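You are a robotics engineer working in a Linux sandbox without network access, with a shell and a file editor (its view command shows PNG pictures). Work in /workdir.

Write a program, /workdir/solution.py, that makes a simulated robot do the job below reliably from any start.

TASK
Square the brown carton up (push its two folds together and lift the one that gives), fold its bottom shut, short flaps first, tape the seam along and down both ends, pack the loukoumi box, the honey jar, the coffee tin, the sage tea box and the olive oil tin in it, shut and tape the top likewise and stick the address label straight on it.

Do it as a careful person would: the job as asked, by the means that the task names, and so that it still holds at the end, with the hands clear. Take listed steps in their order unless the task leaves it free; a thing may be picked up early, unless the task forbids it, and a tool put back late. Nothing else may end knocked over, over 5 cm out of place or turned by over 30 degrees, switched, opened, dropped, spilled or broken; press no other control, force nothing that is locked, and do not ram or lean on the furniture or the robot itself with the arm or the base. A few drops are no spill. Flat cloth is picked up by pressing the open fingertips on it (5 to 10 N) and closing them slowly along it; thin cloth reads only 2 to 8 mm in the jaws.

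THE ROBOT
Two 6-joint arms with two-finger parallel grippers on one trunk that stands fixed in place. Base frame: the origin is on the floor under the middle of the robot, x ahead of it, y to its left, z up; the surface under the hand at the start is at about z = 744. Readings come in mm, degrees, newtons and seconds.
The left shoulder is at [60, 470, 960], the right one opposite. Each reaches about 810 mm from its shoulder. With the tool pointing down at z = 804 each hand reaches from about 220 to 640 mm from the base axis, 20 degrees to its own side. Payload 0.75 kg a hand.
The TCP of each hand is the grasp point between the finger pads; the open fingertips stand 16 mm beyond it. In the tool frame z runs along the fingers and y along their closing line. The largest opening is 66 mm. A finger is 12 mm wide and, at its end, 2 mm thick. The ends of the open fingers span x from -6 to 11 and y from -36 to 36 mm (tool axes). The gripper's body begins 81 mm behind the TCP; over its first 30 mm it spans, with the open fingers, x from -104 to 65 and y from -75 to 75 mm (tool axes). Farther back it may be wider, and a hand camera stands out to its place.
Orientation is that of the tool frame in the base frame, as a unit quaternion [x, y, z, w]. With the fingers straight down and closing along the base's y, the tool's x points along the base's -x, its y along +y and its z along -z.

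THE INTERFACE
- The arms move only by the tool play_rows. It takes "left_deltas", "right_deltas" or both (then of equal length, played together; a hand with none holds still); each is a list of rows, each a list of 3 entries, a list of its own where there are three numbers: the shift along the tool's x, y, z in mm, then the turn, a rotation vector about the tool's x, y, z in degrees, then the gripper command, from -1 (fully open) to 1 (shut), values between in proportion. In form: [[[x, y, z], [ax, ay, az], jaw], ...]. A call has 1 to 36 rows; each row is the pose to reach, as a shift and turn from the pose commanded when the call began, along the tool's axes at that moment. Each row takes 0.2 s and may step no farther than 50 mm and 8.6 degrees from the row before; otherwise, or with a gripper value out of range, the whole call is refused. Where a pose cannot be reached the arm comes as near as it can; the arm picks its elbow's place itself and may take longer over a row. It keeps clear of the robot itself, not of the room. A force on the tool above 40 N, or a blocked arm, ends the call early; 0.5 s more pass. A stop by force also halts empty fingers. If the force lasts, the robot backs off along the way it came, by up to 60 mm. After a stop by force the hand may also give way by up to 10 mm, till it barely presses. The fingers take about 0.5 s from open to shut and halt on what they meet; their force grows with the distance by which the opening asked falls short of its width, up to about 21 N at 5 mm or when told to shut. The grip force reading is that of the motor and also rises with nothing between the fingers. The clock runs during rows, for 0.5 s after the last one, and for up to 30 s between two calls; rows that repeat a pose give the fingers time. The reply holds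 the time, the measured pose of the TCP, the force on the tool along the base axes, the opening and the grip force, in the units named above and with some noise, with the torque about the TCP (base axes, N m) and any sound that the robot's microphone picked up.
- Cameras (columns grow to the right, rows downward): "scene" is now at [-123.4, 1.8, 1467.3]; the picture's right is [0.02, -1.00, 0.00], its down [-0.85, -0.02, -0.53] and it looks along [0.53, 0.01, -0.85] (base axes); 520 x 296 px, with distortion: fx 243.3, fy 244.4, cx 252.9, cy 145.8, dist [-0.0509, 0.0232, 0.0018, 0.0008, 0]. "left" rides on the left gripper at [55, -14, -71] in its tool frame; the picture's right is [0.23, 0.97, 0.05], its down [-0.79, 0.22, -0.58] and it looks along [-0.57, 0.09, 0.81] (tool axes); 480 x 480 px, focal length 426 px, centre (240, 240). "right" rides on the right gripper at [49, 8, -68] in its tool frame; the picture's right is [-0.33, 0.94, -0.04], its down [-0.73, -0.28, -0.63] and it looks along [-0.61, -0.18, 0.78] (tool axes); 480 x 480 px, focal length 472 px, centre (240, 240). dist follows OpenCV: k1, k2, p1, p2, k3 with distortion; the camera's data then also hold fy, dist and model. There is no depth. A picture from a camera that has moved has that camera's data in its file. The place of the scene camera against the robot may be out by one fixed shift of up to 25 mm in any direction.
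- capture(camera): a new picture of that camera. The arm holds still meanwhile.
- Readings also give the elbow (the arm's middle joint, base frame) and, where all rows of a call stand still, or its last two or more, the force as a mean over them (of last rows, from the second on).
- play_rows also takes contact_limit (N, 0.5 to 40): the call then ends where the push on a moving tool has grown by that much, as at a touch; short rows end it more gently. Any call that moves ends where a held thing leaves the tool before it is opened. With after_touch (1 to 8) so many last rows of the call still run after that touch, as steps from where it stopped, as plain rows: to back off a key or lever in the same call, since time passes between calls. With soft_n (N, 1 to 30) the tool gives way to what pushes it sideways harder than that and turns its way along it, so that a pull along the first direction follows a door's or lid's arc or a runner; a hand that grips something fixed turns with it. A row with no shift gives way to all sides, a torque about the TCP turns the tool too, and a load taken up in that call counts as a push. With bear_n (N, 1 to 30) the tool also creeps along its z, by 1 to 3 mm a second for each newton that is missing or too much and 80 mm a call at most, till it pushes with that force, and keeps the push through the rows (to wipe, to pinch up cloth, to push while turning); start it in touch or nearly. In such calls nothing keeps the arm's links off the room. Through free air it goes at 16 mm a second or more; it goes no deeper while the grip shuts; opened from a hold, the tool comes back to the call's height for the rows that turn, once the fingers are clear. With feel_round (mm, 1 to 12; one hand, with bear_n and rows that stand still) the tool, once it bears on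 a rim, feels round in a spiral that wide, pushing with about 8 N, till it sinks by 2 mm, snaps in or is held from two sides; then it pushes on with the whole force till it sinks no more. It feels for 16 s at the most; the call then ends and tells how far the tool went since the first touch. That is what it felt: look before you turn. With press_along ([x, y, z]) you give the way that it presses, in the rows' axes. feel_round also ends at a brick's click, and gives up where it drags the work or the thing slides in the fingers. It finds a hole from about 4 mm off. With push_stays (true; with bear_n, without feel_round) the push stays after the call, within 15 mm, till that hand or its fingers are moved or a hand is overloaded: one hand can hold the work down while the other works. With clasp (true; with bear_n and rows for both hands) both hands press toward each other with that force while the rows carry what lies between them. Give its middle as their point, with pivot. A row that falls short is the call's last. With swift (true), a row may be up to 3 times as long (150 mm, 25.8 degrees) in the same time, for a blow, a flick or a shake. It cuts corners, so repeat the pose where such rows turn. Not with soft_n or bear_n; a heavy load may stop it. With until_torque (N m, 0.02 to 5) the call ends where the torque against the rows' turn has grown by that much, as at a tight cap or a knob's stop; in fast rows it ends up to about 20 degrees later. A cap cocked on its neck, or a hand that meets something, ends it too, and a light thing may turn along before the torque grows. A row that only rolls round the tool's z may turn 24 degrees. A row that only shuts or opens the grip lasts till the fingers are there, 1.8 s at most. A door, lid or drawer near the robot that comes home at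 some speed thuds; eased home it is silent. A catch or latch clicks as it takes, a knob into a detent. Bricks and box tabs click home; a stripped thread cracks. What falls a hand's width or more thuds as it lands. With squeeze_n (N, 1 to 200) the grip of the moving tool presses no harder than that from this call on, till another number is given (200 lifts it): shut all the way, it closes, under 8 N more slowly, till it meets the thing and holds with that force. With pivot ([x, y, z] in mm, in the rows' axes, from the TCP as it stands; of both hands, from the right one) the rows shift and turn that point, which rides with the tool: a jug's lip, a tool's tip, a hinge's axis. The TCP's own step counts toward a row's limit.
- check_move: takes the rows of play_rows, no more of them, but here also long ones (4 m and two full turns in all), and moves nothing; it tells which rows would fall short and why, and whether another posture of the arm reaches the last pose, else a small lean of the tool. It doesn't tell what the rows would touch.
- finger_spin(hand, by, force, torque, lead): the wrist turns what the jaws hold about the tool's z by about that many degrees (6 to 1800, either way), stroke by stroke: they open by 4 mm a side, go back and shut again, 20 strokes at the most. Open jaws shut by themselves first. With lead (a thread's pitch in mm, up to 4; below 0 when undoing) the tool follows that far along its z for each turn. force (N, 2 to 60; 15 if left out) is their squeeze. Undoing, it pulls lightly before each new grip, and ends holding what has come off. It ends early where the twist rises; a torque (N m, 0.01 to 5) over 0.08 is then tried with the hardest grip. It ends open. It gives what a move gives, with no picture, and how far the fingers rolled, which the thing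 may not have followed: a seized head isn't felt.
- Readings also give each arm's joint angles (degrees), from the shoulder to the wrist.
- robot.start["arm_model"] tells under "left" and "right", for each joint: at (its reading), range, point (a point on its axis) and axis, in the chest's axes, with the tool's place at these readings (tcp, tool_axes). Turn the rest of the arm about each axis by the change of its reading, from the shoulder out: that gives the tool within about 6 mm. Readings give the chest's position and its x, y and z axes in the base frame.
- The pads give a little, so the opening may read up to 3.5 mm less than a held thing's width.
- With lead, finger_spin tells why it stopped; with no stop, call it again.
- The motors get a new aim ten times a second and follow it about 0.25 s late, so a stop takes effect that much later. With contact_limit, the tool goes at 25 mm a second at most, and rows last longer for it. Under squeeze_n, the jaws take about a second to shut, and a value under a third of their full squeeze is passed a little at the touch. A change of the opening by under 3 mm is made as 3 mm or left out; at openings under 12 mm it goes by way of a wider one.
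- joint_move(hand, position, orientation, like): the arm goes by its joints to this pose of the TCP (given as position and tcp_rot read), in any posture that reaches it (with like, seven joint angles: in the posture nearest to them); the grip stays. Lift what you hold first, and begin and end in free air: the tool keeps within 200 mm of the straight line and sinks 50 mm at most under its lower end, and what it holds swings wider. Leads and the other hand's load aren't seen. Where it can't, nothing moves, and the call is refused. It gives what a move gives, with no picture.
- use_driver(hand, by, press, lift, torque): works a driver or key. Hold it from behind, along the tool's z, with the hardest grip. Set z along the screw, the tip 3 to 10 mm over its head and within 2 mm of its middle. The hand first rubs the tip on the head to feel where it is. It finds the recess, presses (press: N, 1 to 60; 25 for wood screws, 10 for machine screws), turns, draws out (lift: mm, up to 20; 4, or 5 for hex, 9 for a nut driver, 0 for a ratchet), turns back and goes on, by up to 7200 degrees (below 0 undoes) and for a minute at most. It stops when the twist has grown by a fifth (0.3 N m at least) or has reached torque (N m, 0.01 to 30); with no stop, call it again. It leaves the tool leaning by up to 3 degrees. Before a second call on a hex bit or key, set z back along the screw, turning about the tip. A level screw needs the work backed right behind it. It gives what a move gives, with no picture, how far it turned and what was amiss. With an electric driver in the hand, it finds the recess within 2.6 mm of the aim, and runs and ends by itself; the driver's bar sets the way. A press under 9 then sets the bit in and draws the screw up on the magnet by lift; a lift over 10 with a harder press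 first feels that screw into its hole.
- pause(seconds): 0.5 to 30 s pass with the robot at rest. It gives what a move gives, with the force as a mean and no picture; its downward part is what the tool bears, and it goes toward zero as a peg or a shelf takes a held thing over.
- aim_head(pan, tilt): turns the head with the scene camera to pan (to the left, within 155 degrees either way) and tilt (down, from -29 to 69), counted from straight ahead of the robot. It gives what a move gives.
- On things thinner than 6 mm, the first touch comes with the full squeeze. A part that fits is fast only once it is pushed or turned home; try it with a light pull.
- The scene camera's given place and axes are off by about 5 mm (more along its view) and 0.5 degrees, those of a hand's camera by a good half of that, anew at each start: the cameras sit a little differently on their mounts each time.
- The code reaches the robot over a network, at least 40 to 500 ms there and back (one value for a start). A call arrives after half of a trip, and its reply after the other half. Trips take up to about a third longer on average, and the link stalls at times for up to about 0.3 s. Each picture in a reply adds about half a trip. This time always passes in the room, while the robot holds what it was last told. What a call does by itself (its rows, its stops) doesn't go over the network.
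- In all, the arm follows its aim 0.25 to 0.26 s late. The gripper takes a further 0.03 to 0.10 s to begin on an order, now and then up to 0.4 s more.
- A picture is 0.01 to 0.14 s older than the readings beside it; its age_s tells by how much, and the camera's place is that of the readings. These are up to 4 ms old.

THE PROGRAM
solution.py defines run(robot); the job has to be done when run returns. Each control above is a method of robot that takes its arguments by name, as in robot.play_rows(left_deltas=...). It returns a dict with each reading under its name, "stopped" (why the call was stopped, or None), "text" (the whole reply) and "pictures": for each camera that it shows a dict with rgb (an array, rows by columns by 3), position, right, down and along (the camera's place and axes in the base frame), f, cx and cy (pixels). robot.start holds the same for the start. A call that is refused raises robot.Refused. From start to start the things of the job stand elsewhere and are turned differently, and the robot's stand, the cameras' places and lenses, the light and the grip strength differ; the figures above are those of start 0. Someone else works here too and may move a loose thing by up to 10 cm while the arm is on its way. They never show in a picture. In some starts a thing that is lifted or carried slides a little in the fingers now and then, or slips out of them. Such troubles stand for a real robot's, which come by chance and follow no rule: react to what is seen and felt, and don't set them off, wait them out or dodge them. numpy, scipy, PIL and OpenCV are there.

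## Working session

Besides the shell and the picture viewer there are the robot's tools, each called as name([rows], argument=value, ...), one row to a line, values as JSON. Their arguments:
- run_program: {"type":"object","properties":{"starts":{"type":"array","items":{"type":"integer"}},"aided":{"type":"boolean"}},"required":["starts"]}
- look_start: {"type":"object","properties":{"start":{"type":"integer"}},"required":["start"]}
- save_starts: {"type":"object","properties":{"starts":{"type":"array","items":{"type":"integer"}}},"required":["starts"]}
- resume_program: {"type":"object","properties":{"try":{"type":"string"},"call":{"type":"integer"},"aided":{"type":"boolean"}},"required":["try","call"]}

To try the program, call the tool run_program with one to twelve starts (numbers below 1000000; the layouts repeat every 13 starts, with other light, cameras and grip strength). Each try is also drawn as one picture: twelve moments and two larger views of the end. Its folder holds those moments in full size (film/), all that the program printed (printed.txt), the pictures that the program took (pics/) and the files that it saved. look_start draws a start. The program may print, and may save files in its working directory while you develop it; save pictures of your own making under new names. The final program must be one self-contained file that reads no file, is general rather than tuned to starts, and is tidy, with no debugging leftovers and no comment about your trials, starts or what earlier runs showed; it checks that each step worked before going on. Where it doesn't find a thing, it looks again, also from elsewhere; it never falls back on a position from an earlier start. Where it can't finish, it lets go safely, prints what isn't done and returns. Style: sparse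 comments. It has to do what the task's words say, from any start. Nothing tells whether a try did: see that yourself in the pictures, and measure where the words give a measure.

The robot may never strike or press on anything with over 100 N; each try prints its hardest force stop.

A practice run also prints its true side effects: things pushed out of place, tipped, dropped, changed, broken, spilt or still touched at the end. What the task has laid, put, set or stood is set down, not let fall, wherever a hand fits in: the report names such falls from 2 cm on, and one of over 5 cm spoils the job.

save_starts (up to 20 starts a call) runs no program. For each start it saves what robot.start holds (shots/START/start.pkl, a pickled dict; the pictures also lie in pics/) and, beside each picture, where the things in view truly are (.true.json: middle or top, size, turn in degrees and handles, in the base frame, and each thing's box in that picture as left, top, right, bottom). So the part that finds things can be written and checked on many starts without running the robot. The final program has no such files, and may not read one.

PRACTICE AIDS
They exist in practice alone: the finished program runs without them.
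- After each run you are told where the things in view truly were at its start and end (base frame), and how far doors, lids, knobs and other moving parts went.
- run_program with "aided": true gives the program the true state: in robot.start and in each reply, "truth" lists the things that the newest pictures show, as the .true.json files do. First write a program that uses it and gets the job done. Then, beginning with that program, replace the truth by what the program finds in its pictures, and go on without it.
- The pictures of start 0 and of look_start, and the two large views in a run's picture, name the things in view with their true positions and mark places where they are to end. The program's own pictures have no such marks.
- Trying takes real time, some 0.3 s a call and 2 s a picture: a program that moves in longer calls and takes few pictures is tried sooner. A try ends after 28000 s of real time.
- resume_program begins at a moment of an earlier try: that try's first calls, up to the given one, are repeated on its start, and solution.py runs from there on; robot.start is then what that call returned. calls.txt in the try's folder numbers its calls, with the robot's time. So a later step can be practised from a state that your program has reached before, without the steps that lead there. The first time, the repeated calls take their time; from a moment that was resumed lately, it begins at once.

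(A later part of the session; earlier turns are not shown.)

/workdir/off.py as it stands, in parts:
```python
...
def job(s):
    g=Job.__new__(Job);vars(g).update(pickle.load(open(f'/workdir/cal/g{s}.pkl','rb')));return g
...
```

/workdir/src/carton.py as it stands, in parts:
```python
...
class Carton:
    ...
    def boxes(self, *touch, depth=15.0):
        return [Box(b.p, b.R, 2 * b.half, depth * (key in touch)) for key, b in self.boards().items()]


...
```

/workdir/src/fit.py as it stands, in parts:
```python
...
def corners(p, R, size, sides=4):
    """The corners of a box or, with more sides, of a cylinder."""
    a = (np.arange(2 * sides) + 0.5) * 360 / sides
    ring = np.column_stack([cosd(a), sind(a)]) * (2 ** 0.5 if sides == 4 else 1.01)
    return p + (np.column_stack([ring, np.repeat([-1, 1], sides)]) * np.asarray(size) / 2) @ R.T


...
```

```bash
cd /workdir && cat src/shut.py src/tape.py src/label.py src/dev.py
```

```text
# ---------------------------------------------------------------- shutting

def pliers(c, wall, flip, splay, angle, roll, gape, push, inset=48, rise=0, dip=8):
    """One finger lies on a short flap, inset from a long wall; as the hand rolls, the other draws that wall's flap in."""
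    crease, _, way, out = c.flap(RIGHT, HEAD, angle)
    inward, outside = -c.R[:, 0], c.wall(wall)[2]
    at = crease + (80 - inset) * np.sign(c.across @ outside) * c.across + 45 * way + 2 * out + rise * Z
    R = frame(inward, x=flip * Z)
    outer = np.sign(R[:, 1] @ outside)
    edge = unit(R @ vec(.35 * flip, splay * outer, 1))
    R = rot(np.cross(edge, inward), np.degrees(np.arccos(edge @ inward))) @ R
    R = rot(np.cross(Z, inward), dip) @ rot(np.cross(outside, Z), roll) @ R
    return Way(at - R @ vec(2 - 6 * flip, -outer * (gape / 2 + 2), TIP), R, jaw_for(gape), -push * Z)


FOLDING = (-40, 0, 30, 64, 80, 98)


class Shutting(Packing):
    def reach_left_flap(self):
        """Gives the path on which one open finger folds the left flap down while the other sets its wall square."""
        c = self.carton
        square = c.but(opening=90)
        square = square.moved(square.middle + c.wall(BACK)[0] - square.wall(BACK)[0])

        def on(angle, tilt, skew, roll):
            crease, along, way, out = square.flap(LEFT, HEAD, angle)
            R = leaning(tilt, c.yaw + skew, roll)
            upper = np.sign(R[2, 1]) * R[:, 1]
            radius = np.interp(angle, FOLDING[:3], (65, 50, 38)) if angle < 45 else (68 * upper @ c.R[:, 0] - 2) / sind(angle)
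            return tip_at(crease + 38 * along + radius * way + 2 * out - 35 * upper, R, OPEN,
                          2 * (angle > 0) * c.R[:, 0] - max(angle - 54, 0) / 4 * Z)

        options = [[on(angle, *lean) for angle in FOLDING] for lean in product((38, 45, 52), (-20, -10, 0, 10, 20), (90, -90))]
        boxes = [c.boxes()] + [square.but({(LEFT, HEAD): angle}).boxes(LEFT, (LEFT, HEAD), depth=45) for angle in FOLDING[1:]]
        boxes[-1] += [square.but({(BACK, HEAD): angle}).boards()[BACK, HEAD] for angle in (30, 60, 85)]
        ways = self.approach(self.left, options, boxes, OPEN, room=8, least=-3)
        self.carton = square.but({(LEFT, HEAD): 90})
        return ways

    def hold_square(self):
        self.move(self.left, *self.reach_left_flap(), step=8)
        self.spy()

    def hold_back_flap(self):
        c, arm, angles = self.carton, self.left, (55, 80, 90)

        def on(angle, R):
            crease, along, way, out = c.flap(BACK, HEAD, angle)
            return tip_at(crease + 80 * along + 48 * way + 2 * out, R, SHUT, -12 * (angle == 90) * Z)

        options = [[on(angle, leaning(tilt, c.yaw + skew, roll)) for angle in angles]
                   for tilt, skew, roll in product((35, 45, 55, 64), range(-45, 61, 15), range(0, 360, 45))]
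        boxes = [c.boxes((BACK, HEAD), depth=45) for _ in angles]
        boxes[-1] += [c.but({(FRONT, HEAD): angle}).boards()[FRONT, HEAD] for angle in (30, 60, 85)]
        self.move(arm, back(arm.aim, 10, 5), back(arm.aim, 25, 55), step=10)
        self.move(arm, *self.approach(arm, options, boxes, SHUT, room=8, least=-3), step=8)

    def fold_long_flap(self, wall):
        """The left hand keeps down what is folded, the right one draws the flap in."""
        c, arm = self.carton, self.right
        angles = FOLDING if wall == BACK else np.linspace(65, 98, 6)
        press = [(f, 10, 66, 12 * max(0, k - 2) / 3, 48, 0, min(8 + 0.3 * (98 - f), 29)) for k, f in enumerate(angles)]
        fold = [(98, *s) for s in ((50, 66, 14), (85, 66, 14), (88, 48, 14), (88, 32, 14), (88, 32, 14), (70, 32, 7, 58, 4),
                                   (45, 42, 5, 84, 10, 15), (20, 62, 5, 112, 13, 25), (0, 66, 10, 118, 8, 33))]
        kinds = list(product((1, -1), (0.4, 0.25, 0.1)))
        options = [[pliers(c, wall, *kind, *s) for s in press + fold] for kind in kinds]
        ways = self.approach(arm, [[back(ways[0], 45)] + ways for ways in options], [c.boxes()] + [[]] * 15, OPEN,
                             costs=np.array([10 * (0.4 - splay) for _, splay in kinds]))
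        self.move(arm, ways[0], step=9, free=True)
        paths = {arm: ways[1:6]}
        if c.flaps[LEFT, HEAD] < 85:
            paths[self.left] = self.reach_left_flap()
        self.move_both(paths, step=8)
        self.spy()
        self.move(arm, *ways[6:], step=6, turn=5)
        self.spy()
        self.carton = c.but({(w, HEAD): 90 for w in (LEFT, RIGHT, wall)})

    def fold_flaps(self):
        self.fold_long_flap(BACK)
        self.hold_back_flap()
        self.move(self.right, back(self.right.aim, 0, 20), back(self.right.aim, 70, 20), step=14)
        self.fold_long_flap(FRONT)
        self.move_both({arm: [back(arm.aim, 0, 20), back(arm.aim, 20, 85)] for arm in self.arms}, step=12)
        self.carton = self.carton.but({(wall, HEAD): 86 if wall % 2 else 52 for wall in range(4)})
        self.see_carton()


# ---------------------------------------------------------------- taping

# In the gun's own axes: toward the nose, toward the roll's side and up, from the table under its middle.
HANDLE, ROLLER = vec(-92, -16.5, 29), vec(138, -52, 29)


class Taping(Shutting):
    def gun_path(self, inward, first, swing):
        """From the gun's place up till it hangs from the jaws; it turns in them while its nose rests on the table."""
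        home = self.things[GUN]
        nose = vec(*home.p[:2], self.table) + turn_z(home.yaw) @ (HANDLE + 200 * X)
        near = inward * unit((shoulder("right") - home.p) * [1, 1, 0])
        steps = ((85, 0, first, 0), (40, 0, first, 0), (0, 0, first, 0), (80, 0, (first + 45) / 2, swing / 2),
                 (156, 0, 45, swing), (206, .4, 28, swing), (246, 1, 0, swing))
        return [Way(nose - 200 * turn_z(home.yaw + turn)[:, 0] + up * Z + share * near, leaning(tilt, home.yaw + turn))
                for up, share, tilt, turn in steps]

    def take_gun(self):
        arm = self.right
        self.see_thing(GUN)
        lying = self.room.pop(GUN)
        kinds = grid((0, 50, 100, 160, -50), (45, 35, 25, 12, 0), (0, 20, -20))
        self.gun_ways, q = self.choose(arm, [self.gun_path(*kind) for kind in kinds], self.carton.boxes(), 66,
                                       np.abs(kinds - [0, 45, 0]) @ [0.02, 0.05, 0.15])
        self.travel(arm, q[0], self.carton.boxes() + lying, OPEN)
        self.move(arm, self.gun_ways[1], step=12, free=True)
        self.move(arm, self.gun_ways[2], step=10)
        self.grasp(arm, "tape gun", 22, 5)
        arm.load, arm.load_at = 2.0, vec(-40, 16, 40)
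        self.move(arm, *self.gun_ways[3:5], step=8)
        arm.load, arm.load_at = 3.5, vec(0, 16, 125)
        self.move(arm, *self.gun_ways[5:], step=12)
        R = turn_y(5) @ np.column_stack([Z, Y, -X])
        self.gun = -R @ HANDLE, R
        self.see_gun()

    def gun_way(self, roller, lean, toward, push=NO_PUSH):
        """The roller at this place, its axis level, the handle leaning toward a heading."""
        p, R = self.gun
        go = turn_z(toward)[:, 0]
        axis = np.cross(Z, go)
        tool = rot(axis, lean) @ np.column_stack([-Z, -go, axis]) @ R.T
        self.right.push_at = p + R @ ROLLER
        return Way(roller - tool @ self.right.push_at, tool, push=push)

    def swing_gun(self, *goals):
        p, R = self.gun
        aim, ways = self.right.aim, []
        nose, _, axis = (aim.R @ R).T
        go = unit(np.cross(axis, Z))
        now = np.r_[aim.p + aim.R @ (p + R @ ROLLER), np.degrees(np.arctan2(-nose @ go, -nose[2])), heading(go)]
        for goal in goals:
            goal = np.r_[goal[0], goal[1], now[4] + wrap(goal[2] - now[4])]
            ways += [self.gun_way(g[:3], g[3], g[4]) for g in np.linspace(now, goal, 6)[1:]]
            now = goal
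        self.move(self.right, *ways, step=18, turn=4, free=True)

    def put_gun_back(self):
        arm, ways = self.right, self.gun_ways
        self.move(arm, ways[6], ways[5], back(ways[4], 0, 15), step=14, turn=4)
        arm.load, arm.load_at = 2.0, vec(-40, 16, 40)
        self.move(arm, ways[3], back(ways[2], 0, 2), step=8)
        arm.load, arm.push_at, self.gun = 0.0, np.zeros(3), None
        self.jaws(arm, OPEN)
        self.move(arm, back(ways[2], 0, 100))
        self.see_thing(GUN)

    def hold_seam(self):
        c, arm = self.carton, self.left
        at = c.middle + 55 * Z - 95 * c.R[:, 0]
        options = [[tip_at(at + up * Z, leaning(tilt, c.yaw + skew, roll), push=-push * Z)
                    for up, push in ((80, 0), (40, 0), (0, 4), (0, 12))]
                   for tilt, skew, roll in product((45, 60, 68), (0, 15, 25), (0, 180))]
        shut = c.but({(wall, HEAD): 90 for wall in range(4)})
        self.move(arm, *self.approach(arm, options, [c.boxes(), [], [], touched(shut.boxes(), 60)], OPEN, least=-2), step=8)
        self.carton = shut

    def lay_strip(self):
        """Tape from beyond the seam's middle to its right end and down that wall."""
        self.take_gun()
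        self.hold_seam()
        c = self.see_carton()
        a, top = c.R[:, 0], c.middle + 64.5 * Z
        self.swing_gun((top + 230 * a + 30 * Z, 30, c.yaw), (top - 40 * a + 35 * Z, 38, c.yaw))
        self.see_gun()

        def roll(*steps):
            self.move(self.right, *[self.gun_way(top + s * a + z * Z, lean, c.yaw, -down * Z - against * a)
                                    for s, z, lean, down, against in steps], step=6, turn=4)
            self.spy()

        roll((-40, 4, 38, 0, 0), (-40, 0, 38, 8, 0), (122, 0, 35, 8, 0))
        roll((128, -1, 52, 4, 1), (137, -6, 72, 1, 1), (139, -16, 80, 0, 0), (134, -14, 80, 0, 7), (134, -64, 80, 0, 7))
        roll((160, -64, 75, 0, 0), (175, -64, 30, 0, 0), (235, -45, 15, 0, 0))
        self.move(self.left, back(self.left.aim, 0, 15), back(self.left.aim, 40, 80))
        self.put_gun_back()
        self.see_carton()


# ---------------------------------------------------------------- the label

def pinch(at, along, dip, skew, flip):
    """The fingertips at this place on a label that runs on along a level direction, sloping down by dip."""
    return tip_at(at, rot(np.cross(Z, along), dip) @ turn_z(skew) @ frame(along, y=flip * Z))


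class Labelling(Taping):
    def label_place(self, side):
        return self.carton.middle + 39 * side * self.carton.R[:, 2] + 52.5 * Z

    def plan_laying(self, hold, mate=None):
        """The label's far end comes down first; also gives the side of the seam."""
        a, kinds = self.carton.R[:, 0], list(product((1, -1), (16, 22, 30)))
        options = [[pinch(self.label_place(side) + (57 - 96 * cosd(slope)) * a + (96 * sind(slope) + up) * Z, a, dip, *hold)
                    for slope, up in ((dip + 15, 50), (dip + 15, 18), (dip + 15, 0), (22, 0), (13, 0), (6, 0))]
                   for side, dip in kinds]
        ways, q = self.choose(self.left, options, touched(self.carton.boxes(), 30), 0,
                              np.array([0.2 * dip for _, dip in kinds]), mate=mate)
        return ways, q, kinds[options.index(ways)][0]

    def take_label(self):
        arm, c, label = self.left, self.carton, self.see_thing(LABEL)
        u = turn_z(wrap(label.yaw + 90, 180))[:, 0]
        at, kinds, costs = label.p - 40 * u, [], []
        for hold in product(range(-45, 31, 15), (1, -1)):
            with suppress(Trouble):
                self.plan_laying(hold, mate=False)
                kinds += [(dip, *hold) for dip in (12, 22, 32)]
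                costs += [0.05 * (dip + abs(hold[0])) - self.rating[0] for dip in (12, 22, 32)]
        options = [[pinch(at + s * u + z * Z, u, dip + more, *hold) for s, z, more in
                    ((-50, 50 * sind(dip), 0), (-25, 25 * sind(dip), 0), (0, 0, 0), (4, 25, 8), (25, 65, 15), (45, 130, 15))]
                   for dip, *hold in kinds]
        lying = self.room.pop(label.name)
        ways, q = self.choose(arm, options, c.boxes(), 30, np.array(costs), room=8, least=0)
        self.travel(arm, q[0], c.boxes() + lying, jaw_for(30))
        self.move(arm, ways[1], step=10, free=True)
        self.move(arm, ways[2], step=8)
        self.jaws(arm, SHUT, 8)
        self.move(arm, *ways[3:], step=5)
        hold = kinds[options.index(ways)][1:]
        axes = pinch(at, X, 0, *hold).R.T
        arm.held = [(*(TIP * Z + axes @ vec(s, n, -s / 4)), 18) for s, n in product((20, 50, 80), (-22, 22))]
        return hold

    def lay_label(self, hold):
        left, right, c = self.left, self.right, self.carton
        a, boxes, balls, left.held = c.R[:, 0], c.boxes(), left.held, []
        ways, q, side = self.plan_laying(hold)
        left.held = balls
        self.travel(left, q[0], boxes, pace=0.6)
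        self.move(left, ways[1], step=8, free=True)
        self.spy()
        self.move(left, *ways[2:], step=4)
        left.held = []
        self.spy()

        def presses(R, *places):
            return [tip_at(self.label_place(side) + s * a + up * Z, R, push=-push * Z)
                    for s in places for up, push in ((14, 0), (0, 0), (0, 8), (0, 8), (0, 8), (0, 0), (14, 0))]

        leans = [leaning(tilt, c.yaw + 180, roll) for tilt, roll in product((0, 15, 30), (0, 180))]
        options = [[back(presses(R, 42)[0], 0, 50)] + presses(R, 42, 18) for R in leans]
        ways = self.approach(right, options, touched(boxes, 30), jaw_for(40), room=8)
        self.move(right, *ways[:-2], step=7)
        self.spy()
        self.move(left, *[back(left.aim, 0, 7, jaw_for(16))] * 4, back(left.aim, 60, 0), back(left.aim, 90, 70), step=7)
        self.spy()
        self.move(right, *ways[-2:], *presses(ways[0].R, -2, -20, -36, -50, 52), step=7)
        self.move(right, back(right.aim, 0, 70))
        self.spy()


import pickle, json, os, time, traceback, glob
np.set_printoptions(precision=1, suppress=True, linewidth=190)
LOG = open("log.txt", "w")
REC, VIEWS, TRUTH, STATES, SEEN = [], [], {}, {}, []
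DEV = dict(n=0, moved=0, off=None, t0=time.time())
DRY = os.getcwd().startswith("/tmp/dry")
def log(*a): print(*a, file=LOG, flush=True)
def ff(a): return " ".join("%.0f" % k for k in np.atleast_1d(a)).replace("-0", "0")
_call, _look, _check = Rig.call, Sight.look, Rig.check
def dev_call(self, name, **kw):
    DEV["n"] += 1
    r = _call(self, name, **kw)
    for t in r.get("truth", []) if name == "capture" else []:
        TRUTH[t["name"]] = dict(t, n=DEV["n"])
    if name != "capture":
        DEV["moved"] = DEV["n"]
        REC.append(dict(n=DEV["n"], f=name, kw=kw, r={k: v for k, v in r.items() if k not in ("truth", "text")}))
        if r.get("stopped") or r.get("heard"): log(DEV["n"], "  !!", r.get("stopped") or "", r.get("heard") or "")
    return r
def dev_check(self, reply, arms):
    for a in arms:
        log(DEV["n"], a.name[0], "p", a.p.round(), "e", a.p - a.aim.p, logm(a.R @ a.aim.R.T), "q", a.q.round(), "F", a.force.round(), "w", a.width)
        REC[-1][a.name] = dict(q=a.q, true_q=a.true_q, aim_q=a.aim_q, sent=a.sent, p=a.p, R=a.R, aim=(a.aim.p, a.aim.R, a.aim.push), trail=a.trail)
    _check(self, reply, arms)
def fresh(): return {k: t for k, t in TRUTH.items() if t["n"] >= DEV["moved"]}
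def dev_look(self, arm=None):
    v = _look(self, arm)
    v.n, v.truth = DEV["n"], fresh()
    VIEWS.append(dict(vars(v), tones=None, maps={}))
    log(DEV["n"], "pic", arm.name if arm else "scene")
    return v
Rig.call, Sight.look, Rig.check = dev_call, dev_look, dev_check
NAMES = dict(front=FRONT, right=RIGHT, back=BACK, left=LEFT)
def true_carton(guess, truth=None):
    pts, flaps, opening = {}, {}, None
    for k, t in (truth or fresh()).items():
        w = k.split()
        if w[1:2] != ["carton"] or w[-1] == "inside": continue
        key = FRONT if len(w) == 2 else NAMES[w[2]] if w[3] == "wall" else (NAMES[w[2]], HEAD if w[3] == "bottom" else FOOT)
        pts[key] = mine(t["centre"])
        if isinstance(key, tuple): flaps[key] = t["now"]
        elif key: opening = 180 - t["now"] if key == BACK else t["now"]
    if len(pts) < 3 or opening is None: return None
    B = Carton(np.zeros(3), np.eye(3), opening).but(flaps).boards()
    m, w = np.array([B[k].p for k in pts]), np.array(list(pts.values()))
    R = Rotation.align_vectors(w - w.mean(0), m - m.mean(0))[0].as_matrix()
    c = Carton(w.mean(0) - R @ m.mean(0), R, opening, {k: flaps.get(k, np.nan) for k in guess.flaps})
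    return max([c, c.half_turned(), c.upended(), c.upended().half_turned()], key=lambda k: np.trace(k.R.T @ guess.R))
def mine(p):
    return vec(*p) if DEV["off"] is None else DEV["off"][0] @ p + DEV["off"][1]
def tell(c):
    if c is None: return "-"
    return f"({ff(c.middle)}) y{c.yaw:.0f} t{np.degrees(np.arccos(min(1, abs(c.R[2]).max()))):.0f} o{c.opening:.0f} H[{ff([c.flaps[w,HEAD] for w in range(4)])}]"
def diff(c, t):
    if t is None: return ""
    return f"({ff(c.middle - t.middle)}) y{c.yaw - t.yaw:.1f} o{c.opening - t.opening:.0f} H[{ff([c.flaps[w,HEAD] - t.flaps[w,HEAD] for w in range(4)])}]"
_fit = fit
def fit(models, *a, **k):
    _fit(models, *a, **k); DEV["match"] = DEV.get("match", []) + ["%.2f/%d" % (models[0].match, models[0].tries)]
def state(g): return pickle.dumps(({k: v for k, v in vars(g).items() if k != "robot"}, DEV["off"]))
def real(g): return not isinstance(g, Rehearsal)
def wrapped(cls, name, after=None, keep=False):
    old = getattr(cls, name)
    def new(g, *a, **k):
        if not real(g): return old(g, *a, **k)
        n = DEV["n"]
        if keep:
            STATES.setdefault(n, state(g)); log(f"== {n} {name} {' '.join(x if isinstance(x, str) else ff(x) for x in a if isinstance(x, (str, int, float, np.ndarray)))} {time.time() - DEV['t0']:.0f}s")
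        else: SEEN.append((name, n, state(g), pickle.dumps(a))); DEV["match"] = []
        r = None
        try:
            r = old(g, *a, **k); return r
        except Trouble as e:
            log(DEV["n"], "  TROUBLE", name, e); raise
        finally:
            if after: after(g, r, *a)
    setattr(cls, name, new)
def ms(): m = DEV["match"]; return " ".join(m[:1] + sorted(m[1:])[-1:])
def after_survey(g, r):
    k = [k for k in g.things if k in TRUTH]
    if len(k) > 2:
        m, w = np.array([TRUTH[n]["centre"] for n in k]), np.array([g.things[n].p for n in k])
        R = turn_z(logm(Rotation.align_vectors((w - w.mean(0)) * [1, 1, 0], (m - m.mean(0)) * [1, 1, 0])[0].as_matrix())[2])
        DEV["off"] = R, w.mean(0) - R @ m.mean(0); log("   found", len(k), "off", ff((w - m).mean(0)), "worst", ff(np.abs(w - m @ R.T - DEV["off"][1]).max(0)), "C", diff(g.carton, true_carton(g.carton, TRUTH)))
def after_carton(g, r, *a): log("   C", DEV["n"], tell(g.carton), ms(), "err", diff(g.carton, true_carton(g.carton)))
def after_thing(g, r, name):
    t = fresh().get(name); log("   T", DEV["n"], name, r and ff(r.p), ms(), t and r and "err " + ff(r.p - mine(t["centre"])) + " tilt %s" % t["tilt"])
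def after_confirm(g, r, arm, th):
    t = fresh().get(th.name); log("   conf", DEV["n"], r is not None and ff(r), ms(), t and "true " + ff(mine(t["centre"]) - th.p))
def true_roller(g):
    t = fresh().get(GUN)
    if not t: return None
    R = g.right; c, h = R.R.T @ (mine(t['centre']) - R.p), R.R.T @ (mine(t['handles'][0]) - R.p)
    u = unit((c - h) * [1, 0, 1]); G = np.column_stack([u, Y, np.cross(u, Y)])
    return h - G @ vec(-96, -16.5, 29) + G @ ROLLER
def after_gun(g, r):
    t = true_roller(g); log("   G", DEV["n"], ff(g.gun[0] + g.gun[1] @ ROLLER), ms(), t is not None and "true " + ff(t))
def spy(g):
    if DRY or not TRUTH or not SPY: return
    g.look(); k = true_carton(g.carton); s = tell(k); t = fresh().get(GUN)
    if g.gun and k and t:
        cc, h = mine(t['centre']), mine(t['handles'][0]); a, n = k.R[:, 0], k.R[:, 2]
        r = rot(n, -18.3) @ unit(cc - h) * 236.5 + h - k.middle - 64.5 * Z; u = rot(n, -10) @ unit(cc - h)
        s += ' roller s %.0f z %.0f o %.0f lean %.0f' % (r @ a, r[2], r @ n, np.degrees(np.arctan2(-u @ a, -u[2])))
    elif k: s += " tips " + " | ".join(ff((a.tip - k.middle) @ k.R) for a in g.arms)
    log("   spy", DEV["n"], s, "F", ff(g.left.force), "|", ff(g.right.force))
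def inside(g, *a):
    c = true_carton(g.carton) or g.carton
    log("   in", *[f"{k[:3]}({ff(((mine(t['centre']) - c.middle) @ c.R)[[0, 2]])}) y{wrap(t['yaw'] - c.yaw, 180):.0f} t{t['tilt']:.0f} z{t['foot_top_z'][0] - g.table:.0f}" for k, t in fresh().items() if k in GOODS and norm(t["centre"] - c.middle) < 150])
Job.spy, SPY = spy, True
if DRY:
    expect = lambda h, w: h or w.startswith(("missed", "the ")) or (_ for _ in ()).throw(Trouble(w))
    for k in ("see_carton", "see_thing", "see_gun", "confirm"): setattr(Sight, k, getattr(Rehearsal, k))
    Sight.survey = lambda g: (vars(g).update(pickle.load(open(f"/workdir/cal/g{os.environ['ST']}.pkl", "rb"))), [g.park(a) for a in g.arms])
else:
    for k, f in dict(see_carton=after_carton, see_thing=after_thing, confirm=after_confirm, see_gun=after_gun).items(): wrapped(Sight, k, f)
for k, f in dict(survey=after_survey, drag=None, unfold=None, lock=None, stand_up=None, lay_over=None, slide=None, pack=inside, bring_near=None, make_room=inside, hold_square=None,
                 fold_flaps=None, lay_strip=None, take_label=None, lay_label=None, seek=None).items(): wrapped(Job, k, f, True)
_choose, _travel = Planner.choose, Planner.travel
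def dev_choose(self, arm, options, *a, **k):
    w, q = _choose(self, arm, options, *a, **k); z = w[-1].R[:, 2]
    if real(self): DEV[tuple(q[0])] = ("   chose", arm.name[0], options.index(w), "of", len(options), "score %.1f gap %.1f" % self.rating, "tilt %.0f toward %.0f" % (np.degrees(np.arccos(min(1, -z[2]))), heading(z)), q[-1].round())
    return w, q
def dev_travel(self, arm, goal, *a, **k):
    if tuple(goal) in DEV: log(*DEV.pop(tuple(goal)))
    _travel(self, arm, goal, *a, **k)
Planner.choose, Planner.travel = dev_choose, dev_travel
_play = Rig.play
def dev_play(self, rows, options):
    n = DEV.get("slow")
    if not n or sys._getframe(1).f_code.co_name == "travel": return _play(self, rows, options)
    for k in range(0, len(next(iter(rows.values()))) - 1, n):
        _play(self, {a: r[k:k + n + 1] for a, r in rows.items()}, options); spy(self)
        for a in DEV.get("cams", ""): self.look(self.left if a == "l" else self.right)
Rig.play = dev_play
import sys, types
for _k in (Arm, Way, Box, Carton, Thing, Cameras):
    _k.__module__ = "off"; setattr(sys.modules.setdefault("off", types.ModuleType("off")), _k.__name__, _k)
def restore(robot, run, call):
    d = glob.glob(f"/workdir/runs/{run}")[0]; g = Job.__new__(Job)
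    STATES.update({k: v for k, v in pickle.load(open(d + "/states.pkl", "rb")).items() if k <= call})
    v, DEV["off"] = pickle.loads(STATES[call]); vars(g).update(v, robot=robot); DEV["n"] = DEV["moved"] = call
    for a in g.arms:
        if DRY: robot.put(a.name, *a.sent, np.insert(a.q, 2, 0).tolist())
        else: a.read(robot.start)
    TRUTH["x"] = dict(n=-1)
    return g
def run(robot):
    try:
        g = main(robot)
        STATES[DEV["n"]] = state(g); log(f"== {DEV['n']} end {time.time() - DEV['t0']:.0f}s")
    except Exception:
        e = traceback.format_exc().split("\n"); log("FAIL " + " > ".join(l.split(" in ")[-1] for l in e if l.startswith("  File")), e[-2])
    for k, v in dict(rec=REC, views=VIEWS, states=STATES, seen=SEEN).items(): pickle.dump(v, open(k + ".pkl", "wb"))
```

```bash
cd /workdir && cat off.py lg lc par && cat t.py | head -40 && cat pick.py sheet.py sc.py && ./lg 082 | tail -32 | cut -c1-200
```

```text
import pickle,sys,os,glob
from sheet import rundir
from mont import mont
for f in ('kin','calib','motion','plan','carton','fit','sight','square','turn','pack','shut','tape','label','job'): exec(open(f'/workdir/src/{f}.py').read())
np.set_printoptions(precision=1,suppress=True,linewidth=190)
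def views(run):
    out={}
    for d in pickle.load(open(rundir(run)+'/views.pkl','rb')):
        v=View.__new__(View);v.__dict__.update(d);out[v.n]=v
    return out
def ortho(v,o,e1,e2,r1,r2,s=3,grid=20):
    A,B=np.meshgrid(np.arange(r1[0],r1[1],1/s),np.arange(r2[1],r2[0],-1/s))
    u=v.project(o+A.reshape(-1,1)*e1+B.reshape(-1,1)*e2).astype(np.float32).reshape(*A.shape,2)
    im=cv2.remap(v.rgb[:,:,::-1],u,None,cv2.INTER_CUBIC);im=(255*(im/255.)**.7).astype(np.uint8);g=im.copy()
    for k in range(-1000,1000,grid):
        x=int((k-r1[0])*s);y=int((r2[1]-k)*s)
        cv2.line(g,(x,0),(x,9999),(0,255,0),1);cv2.line(g,(0,y),(9999,y),(0,255,0),1)
    im=cv2.addWeighted(im,.75,g,.25,0)
    for k in range(-1000,1000,grid):
        cv2.putText(im,str(k),(int((k-r1[0])*s),10),0,.35,(0,255,255));cv2.putText(im,str(k),(0,int((r2[1]-k)*s)),0,.35,(0,255,255))
    return im
import json
def shot(st):
    S=pickle.load(open(f'/workdir/shots/{st}/start.pkl','rb'));TR={}
    for f in glob.glob(f'/workdir/shots/{st}/pics/*.true.json'):
        d=json.load(open(f))
        for t in (d if isinstance(d,list) else d['things']): TR[t['name']]=t
    return S,TR
def cal(s):
    d=pickle.load(open(f'/workdir/cal/{s}.pkl','rb'));V=[]
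    for k in d['V']:
        v=View.__new__(View);v.__dict__.update(k);v.told=(v.p,v.R);v.maps={};V.append(v)
    d['V']=V;return d
def crop(v,m,size=240,reach=4,paint=False,pad=1.25):
    P=m.points(m.x);W,n=outline(v,m.shape(m.x))
    if len(n)<8: return None
    u=W@v.project(P);c=(u.min(0)+u.max(0))/2;w=np.ptp(u,axis=0).max()*pad+10;k=size/w
    A=np.array([[k,0,size/2-k*c[0]],[0,k,size/2-k*c[1]]])
    src=(255*(v.rgb[:,:,::-1]/255.)**.75).astype(np.uint8) if not paint else np.dstack([(painted(v,m.paints)*255).astype(np.uint8)]*3)
    src=src.copy();src[~v.free]=src[~v.free]//2+np.uint8([60,0,60])
    im=cv2.warpAffine(src,A,(size,size),flags=cv2.INTER_CUBIC)
    for p in u: cv2.circle(im,tuple((p*k+A[:,2]).round().astype(int)),1,(0,255,0),-1)
    for p in edges(v,m,reach)[2]: cv2.circle(im,tuple((p*k+A[:,2]).round().astype(int)),0,(0,0,255),-1)
    cv2.putText(im,str(getattr(v,'n',''))+(v.hand or 's')[0],(2,12),0,.45,(0,255,255));return im
class NoRobot:
    class Refused(Exception): pass
    def __init__(s,st): s.start=shot(st)[0]
def stock(s,cls=None):
    d=cal(s);V=d['V'];g=(cls or Sight)(NoRobot(s));g.table=744.;g.cameras=Cameras(d['trims'],d['cov']);return (g,V,d['TR'],*g.take_stock(V))
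def job(s):
    g=Job.__new__(Job);vars(g).update(pickle.load(open(f'/workdir/cal/g{s}.pkl','rb')));return g
def why(g):
    """explain failures of choose"""
    old=Planner.choose
    def new(s,arm,options,boxes=(),width=None,*a,**k):
        try: return old(s,arm,options,boxes,width,*a,**k)
        except Trouble as e:
            p,R=np.array([[w.p for w in o] for o in options]),np.array([[w.R for w in o] for o in options]);q=postures(arm.name,p-arm.trim[6:9],R);q=q.reshape(-1,*q.shape[2:])
            m=margin(q-arm.trim[:6]).min(-1);ok=(m>2.5)&(np.abs(q[...,4]).min(-1)>8)&(np.abs(np.diff(q,axis=1)).max((1,2),initial=0)<75)
            if not ok.any(): print(sys._getframe(2).f_code.co_name,'limits',q[m.argmax()].round());raise
            best=None
            for qq in q[ok][:60]:
                worst=[]
                for i,x in enumerate(qq):
                    c,r,l=arm_balls(arm,x,arm.width if width is None else width)
                    bs=boxes[i] if len(boxes) and isinstance(boxes[0],list) else boxes
                    for n,b in [('platform',PLATFORM)]+[(n,b) for n,v in s.room.items() for b in v]+list(enumerate(bs)):
                        d=np.where(l>b.touch,distance(c,[b])-r,999);worst.append((round(d.min()),i,str(n),int(d.argmin())))
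                    d=np.where(l>30,c[:,2]-r-s.table,999);worst.append((round(d.min()),i,'table',int(d.argmin())))
                best=max(best or min(worst),min(worst))
            print(sys._getframe(2).f_code.co_name,e,ok.sum(),'gap,step,what,ball',best);raise
    Planner.choose=new
DEV={}
_d=open('/workdir/src/dev.py').read()
exec(_d[_d.index('def ff('):_d.index('_call, _look')]+_d[_d.index('NAMES ='):_d.index('_fit = fit')])
#!/bin/bash
cd /workdir; d=$(python3 -c "from sheet import rundir;print(rundir('${1:-last}'))"); sed -E 's/\. /  /g; s/\.\]/]/g; s/ +/ /g; s/\[ /[/g' $d/log.txt
#!/bin/bash
/workdir/lg $1 | grep -v -e pic -e chose -e '^[0-9]* [lr] p ' | cut -c1-170
#!/bin/bash
export OMP_NUM_THREADS=1 OPENBLAS_NUM_THREADS=1; python3 $1 0 1 2 3 4 5 6 > /tmp/a.txt 2>&1 & python3 $1 7 8 9 10 11 12 > /tmp/b.txt 2>&1; wait; cat /tmp/a.txt /tmp/b.txt
from off import *
import time
for s in map(int,sys.argv[1:]):
    g,V,TR,flat,L,M=stock(s);c=g.carton;t=TR['brown carton'];f=lambda a:' '.join('%.0f'%k for k in a)
    o=f"{s} C {f(c.p-t['centre'])} T {g.table-TR['honey jar']['foot_top_z'][0]:.0f}"
    for m,(k,h) in zip(M,g.things.items()):
        t=TR[k];o+=f"|{k[:1]} {f(h.p-t['centre'])}"+(" s "+f((h.size-t['size'])[::1+h.round]) if k in GOODS else '')
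    print(o.replace('-0','0'),'|L',f(L.x),'%.2f'%L.match,flush=True)
    for a in g.arms: a.trim=g.cameras.x[g.cameras.columns(a.name)]
    pickle.dump({k:v for k,v in vars(g).items() if k!='robot'},open(f'cal/g{s}.pkl','wb'))
    im=np.full((180,360,3),255,np.uint8);P=lambda p:(int(160-p[1]/5),int(200-p[0]/5))
    for p in g.clutter: cv2.circle(im,P(p),1,(160,160,160),-1)
    for b in g.obstacles()+c.boxes(): cv2.polylines(im,[cv2.convexHull(np.int32([P(p) for p in corners(b.p,b.R,2*b.half)]))],1,(0,0,200))
    cv2.putText(im,str(s),(5,20),0,.7,(255,0,0),2);cv2.imwrite(f'v/m{s}.png',im)
#!/usr/bin/env python3
"""pick.py RUN cols scale n1 n2 ... : chosen pictures"""
import sys,cv2,numpy as np,pickle,os
from mont import mont
from sheet import rundir
V=pickle.load(open(rundir(sys.argv[1])+'/views.pkl','rb'));ims=[]
for n in map(int,sys.argv[4:]):
    v=V[n] if n<0 else min(V,key=lambda v:abs(v['n']-n));im=v['rgb'][:,:,::-1];c=v['hand'] or 'scene'
    if v['hand']: im=np.rot90(im,int(np.round(np.degrees(np.arctan2(v['R'][2,0],-v['R'][2,1]))/90))).copy()
    else:
        q=(np.array([400,-150,850])-v['p'])@v['R'];u=q[:2]/q[2]*v['focal']+v['centre'];w=int(v['focal'][0]*float(os.environ.get('Z',0.75)))
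        im=cv2.resize(cv2.getRectSubPix(im.copy(),(w,w),tuple(u)),(480,480),interpolation=cv2.INTER_CUBIC)
    im=(255*(im/255.)**0.75).astype(np.uint8);cv2.putText(im,str(v['n'])+c[0],(3,26),0,1,(0,255,255),2);ims.append(im)
mont(ims,'/workdir/v/a.png',int(sys.argv[2]),float(sys.argv[3]))
#!/usr/bin/env python3
"""sheet.py RUN[:start] cams(l/r/s) [from] [to] [cols] [scale] [out] ; numbers are call numbers"""
import sys,glob,cv2,numpy as np,os,pickle
from mont import mont
def rundir(s):
    s=str(s).split(':')
    if s[0]=='last': s[0]=sorted(os.listdir('/workdir/runs'))[-1].split('_')[0]
    return sorted(glob.glob('/workdir/runs/%03d_*'%int(s[0])+('start'+s[1] if len(s)>1 else '')))[0]
if __name__=='__main__':
  a=sys.argv[2:]+[None]*6
  lo=int(a[1] or 1);hi=int(a[2] or 99999)
  ims=[]
  for v in pickle.load(open(rundir(sys.argv[1])+'/views.pkl','rb')):
    c=v['hand'] or 'scene'
    if c[0] in a[0] and lo<=v['n']<=hi:
        im=v['rgb'][:,:,::-1]
        if c!='scene':
            k=int(np.round(np.degrees(np.arctan2(v['R'][2,0],-v['R'][2,1]))/90))
            im=np.rot90(im,k).copy()
        else:
            q=(np.array([400,-150,850])-v['p'])@v['R'];u=q[:2]/q[2]*v['focal']+v['centre'];w=int(v['focal'][0]*float(os.environ.get('Z',0.75)))
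            im=cv2.resize(cv2.getRectSubPix(im.copy(),(w,w),tuple(u)),(480,480),interpolation=cv2.INTER_CUBIC)
        im=(255*(im/255.)**0.75).astype(np.uint8)
        cv2.putText(im,str(v['n'])+c[0],(3,26),0,1,(0,255,255),2); ims.append(im)
  ims=ims or [np.zeros((20,20,3),np.uint8)]
  mont(ims,a[5] or '/workdir/v/a.png',int(a[3] or 5),float(a[4] or 0.6)); print(len(ims))
"""sc.py RUN n : replays the see_* call that ended at call n and draws the fit"""
from off import *
import off
def replay(run,n,draw=True):
    V=views(run);S=[s for s in pickle.load(open(rundir(run)+'/seen.pkl','rb')) if s[1]<n][-1]
    g=Job.__new__(Job);d,o=pickle.loads(S[2]);vars(g).update(d);todo=[V[k] for k in sorted(V) if k>S[1]]
    def look(arm=None):
        v=[v for v in todo if v.hand==(arm and arm.name)][0];v.tones=tones(v.rgb)-g.blue[v.hand];v.free=clear_of_arms(v,g.arms);v.maps={};return v
    g.look=look;F=[];old=off.fit
    def f(ms,vs,*a,**k): old(ms,vs,*a,**k);F.append((ms[0],vs))
    off.fit=f
    try: getattr(g,S[0])(*pickle.loads(S[3]) if len(S)>3 else ())
    except Trouble as e: print(e)
    off.fit=old
    m,vs=max(F,key=lambda f:f[0].match)
    if draw: print(['%.2f'%f[0].match for f in F],m.x)
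    return g,[i for i in (crop(v,m,400,paint=p) for p in (0,1)[:1+('P' in os.environ)] for v in vs) if i is not None] if draw else m
if __name__=='__main__':
    mont(sum((replay(sys.argv[1],int(n))[1] for n in sys.argv[2:]),[]),'v/a.png',3,1)
133 l p [406 -88 932] e [2 0.9 1.2] [-1 1.3 1.3] q [57 37 71 9 27 -12] F [2 -4 15] w 65.7
134 pic scene
135 pic left
 C 135 (415 -198 864) y-88 t0 o87 H[90 90 90 90] 0.60/294 0.60/294 err (-1 0 -1) y-0.1 o-0 H[0 0 37 0]
136 r p [413 -274 1172] e [-0.8 2 -0.4] [0.5 0.3 0.3] q [11 4 73 37 98 12] F [-3 -1 -2] w 21.8
137 pic scene
138 pic right
 G 138 -8 -36 237 0.41/149 true -3 -35 238
139 r p [419 -425 1140] e [0.5 1.8 -3 ] [-0.3 0.3 0.4] q [-10 3 78 33 107 -9] F [-8 3 -4] w 21.8
140 pic scene
 spy 140 (415 -198 865) y-88 t0 o88 H[90 90 51 90] roller s 113 z 0 o -8 lean 36 F 3 -3 16 | -8 3 -4
141 r p [423 -563 994] e [0.1 -0.1 0.3] [-0.3 -0.6 0.2] q [-37 32 88 55 118 -46] F [-2 0 -1] w 21.8
142 !! rip, rip
142 r p [424 -555 944] e [0.7 4.1 3 ] [0.6 -0.2 0.8] q [-37 38 90 53 115 -52] F [0 -6 -0] w 22.4
143 pic scene
 spy 143 (417 -197 865) y-87 t0 o88 H[90 90 50 90] roller s 136 z -78 o -9 lean 75 F 2 -2 18 | 0 -6 0
144 r p [421 -462 1098] e [1.6 -0.9 -1.1] [0.4 -0 -0.2] q [-12 3 84 23 101 -14] F [3 -0 -9] w 22.4
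145 !! snap
145 r p [420 -460 1121] e [0.9 -0.1 -1.2] [0.3 0.1 -0.1] q [-6 2 77 14 104 -9] F [2 -1 -10] w 22.4
146 pic scene
 spy 146 (417 -197 865) y-87 t0 o88 H[90 90 50 90] roller s 255 z -47 o -6 lean 10 F 3 -3 18 | 2 -1 -10
147 l p [390 -66 1044] e [-1.4 -2.2 5.2] [-0.3 -0.4 -0 ] q [57 26 67 6 41 -10] F [2 -3 -6] w 65.7
148 r p [321 -629 933] e [0.5 1.8 0.3] [-0.4 0 0.8] q [-56 -13 143 59 50 -113] F [0 -0 1] w 21.8
149 r p [321 -631 764] e [0.9 -0.2 0.8] [-0.3 -0.6 0.7] q [-51 21 145 97 32 -161] F [-5 3 4] w 21.8
150 r p [322 -631 763] e [1.2 -0 -0.5] [-0.3 -0.2 0.4] q [-51 22 145 97 32 -160] F [-4 4 3] w 66.0
151 r p [322 -630 861] e [1.4 0.4 -0.7] [-0.1 0 -0.1] q [-50 -2 144 59 36 -115] F [0 1 -6] w 66.0
152 pic scene
 T 152 red tape gun 408 -598 762 0.80/56 err -1 -1 0 tilt 0
153 pic scene
154 pic left
 C 154 (418 -198 864) y-87 t0 o88 H[90 90 90 90] 0.68/390 err (-1 -1 0) y0.3 o0 H[37 1 40 1]
== 154 end 234s
```

```bash
cd /workdir && cat mont.py t3.py && cat > maps.py <<'E'
from off import *
ims=[]
for s in range(13):
    g=job(s);c=g.carton
    im=np.full((225,400,3),255,np.uint8);P=lambda p:(int(160-p[1]/4),int(250-p[0]/4))
    for p in g.clutter: cv2.circle(im,P(p),1,(160,160,160),-1)
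    for n,v in list(g.room.items())+[('c',c.boxes())]:
        for b in v: cv2.polylines(im,[cv2.convexHull(np.int32([P(p) for p in corners(b.p,b.R,2*b.half)]))],1,(0,0,200) if n!='c' else (150,200,230))
        cv2.putText(im,n[0],P(v[0].p),0,.4,(0,0,0))
    cv2.circle(im,P((400,-170)),150//4,(0,160,0))
    cv2.putText(im,str(s),(5,20),0,.7,(255,0,0),2);ims.append(im)
ims+= [ims[0]*0]*2
cv2.imwrite('v/a.png',np.vstack([np.hstack(ims[i:i+3]) for i in range(0,15,3)]))
E
python3 maps.py
```

```text
import sys,cv2,numpy as np
def mont(files,out,cols,scale=1.0,crop=None,label=True):
    ims=[]
    for f in files:
        im=cv2.imread(f) if isinstance(f,str) else f
        if crop: im=im[crop[1]:crop[3],crop[0]:crop[2]]
        im=cv2.resize(im,None,fx=scale,fy=scale,interpolation=cv2.INTER_CUBIC if scale>1 else cv2.INTER_AREA)
        if label and isinstance(f,str): cv2.putText(im,f[-28:],(2,12),0,0.4,(0,255,255),1)
        ims.append(im)
    h=max(i.shape[0] for i in ims);w=max(i.shape[1] for i in ims)
    rows=(len(ims)+cols-1)//cols
    o=np.zeros((rows*h,cols*w,3),np.uint8)
    for k,i in enumerate(ims): o[k//cols*h:k//cols*h+i.shape[0],k%cols*w:k%cols*w+i.shape[1]]=i
    cv2.imwrite(out,o)
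if __name__=='__main__':
    mont(sys.argv[4:],sys.argv[1],int(sys.argv[2]),float(sys.argv[3]))
from off import *
import time
g=job(4);g.room={};g.note(g.things[GUN]);T={}
def standing(x,y,yaw,foot=0):
    c=Carton((0,0,0),rot(turn_z(yaw)[:,0],-90)@turn_z(yaw),86).but({(w,FOOT):foot for w in range(4)});return c.moved(vec(x,y,g.table+c.stand))
def rate(c,k,f):
    r=Rehearsal(g,c);t=time.time()
    try: f(r);o='%2.0f'%-r.merit
    except Trouble as e: o='--'
    T[k]=max(T.get(k,0),round(time.time()-t,1));return o
if __name__=='__main__':
 for yaw in map(int,sys.argv[1:]):
  print('yaw',yaw,' y=',list(range(-100,-261,-50)),'up crease fold tape over')
  for x in range(490,299,-45):
    o=''
    for y in range(-100,-261,-50):
        c=standing(x,y,yaw);lie=Carton((390,-200,g.table+4),turn_z(-96),83)
        o+=' | '+' '.join([rate(lie,'up',lambda r:r.stand_up(c.middle,yaw)),rate(c,'cr',Job.crease_short_flaps),rate(c.but({(1,HEAD):54,(3,HEAD):54}),'fo',Job.fold_long_flaps),
          rate(c.but({(w,HEAD):86 if w%2 else 52 for w in range(4)}),'ta',Job.lay_strip),rate(c.but({(w,HEAD):90 for w in range(4)}),'ov',Job.lay_over)])
    print(x,o)
 print(T)
```

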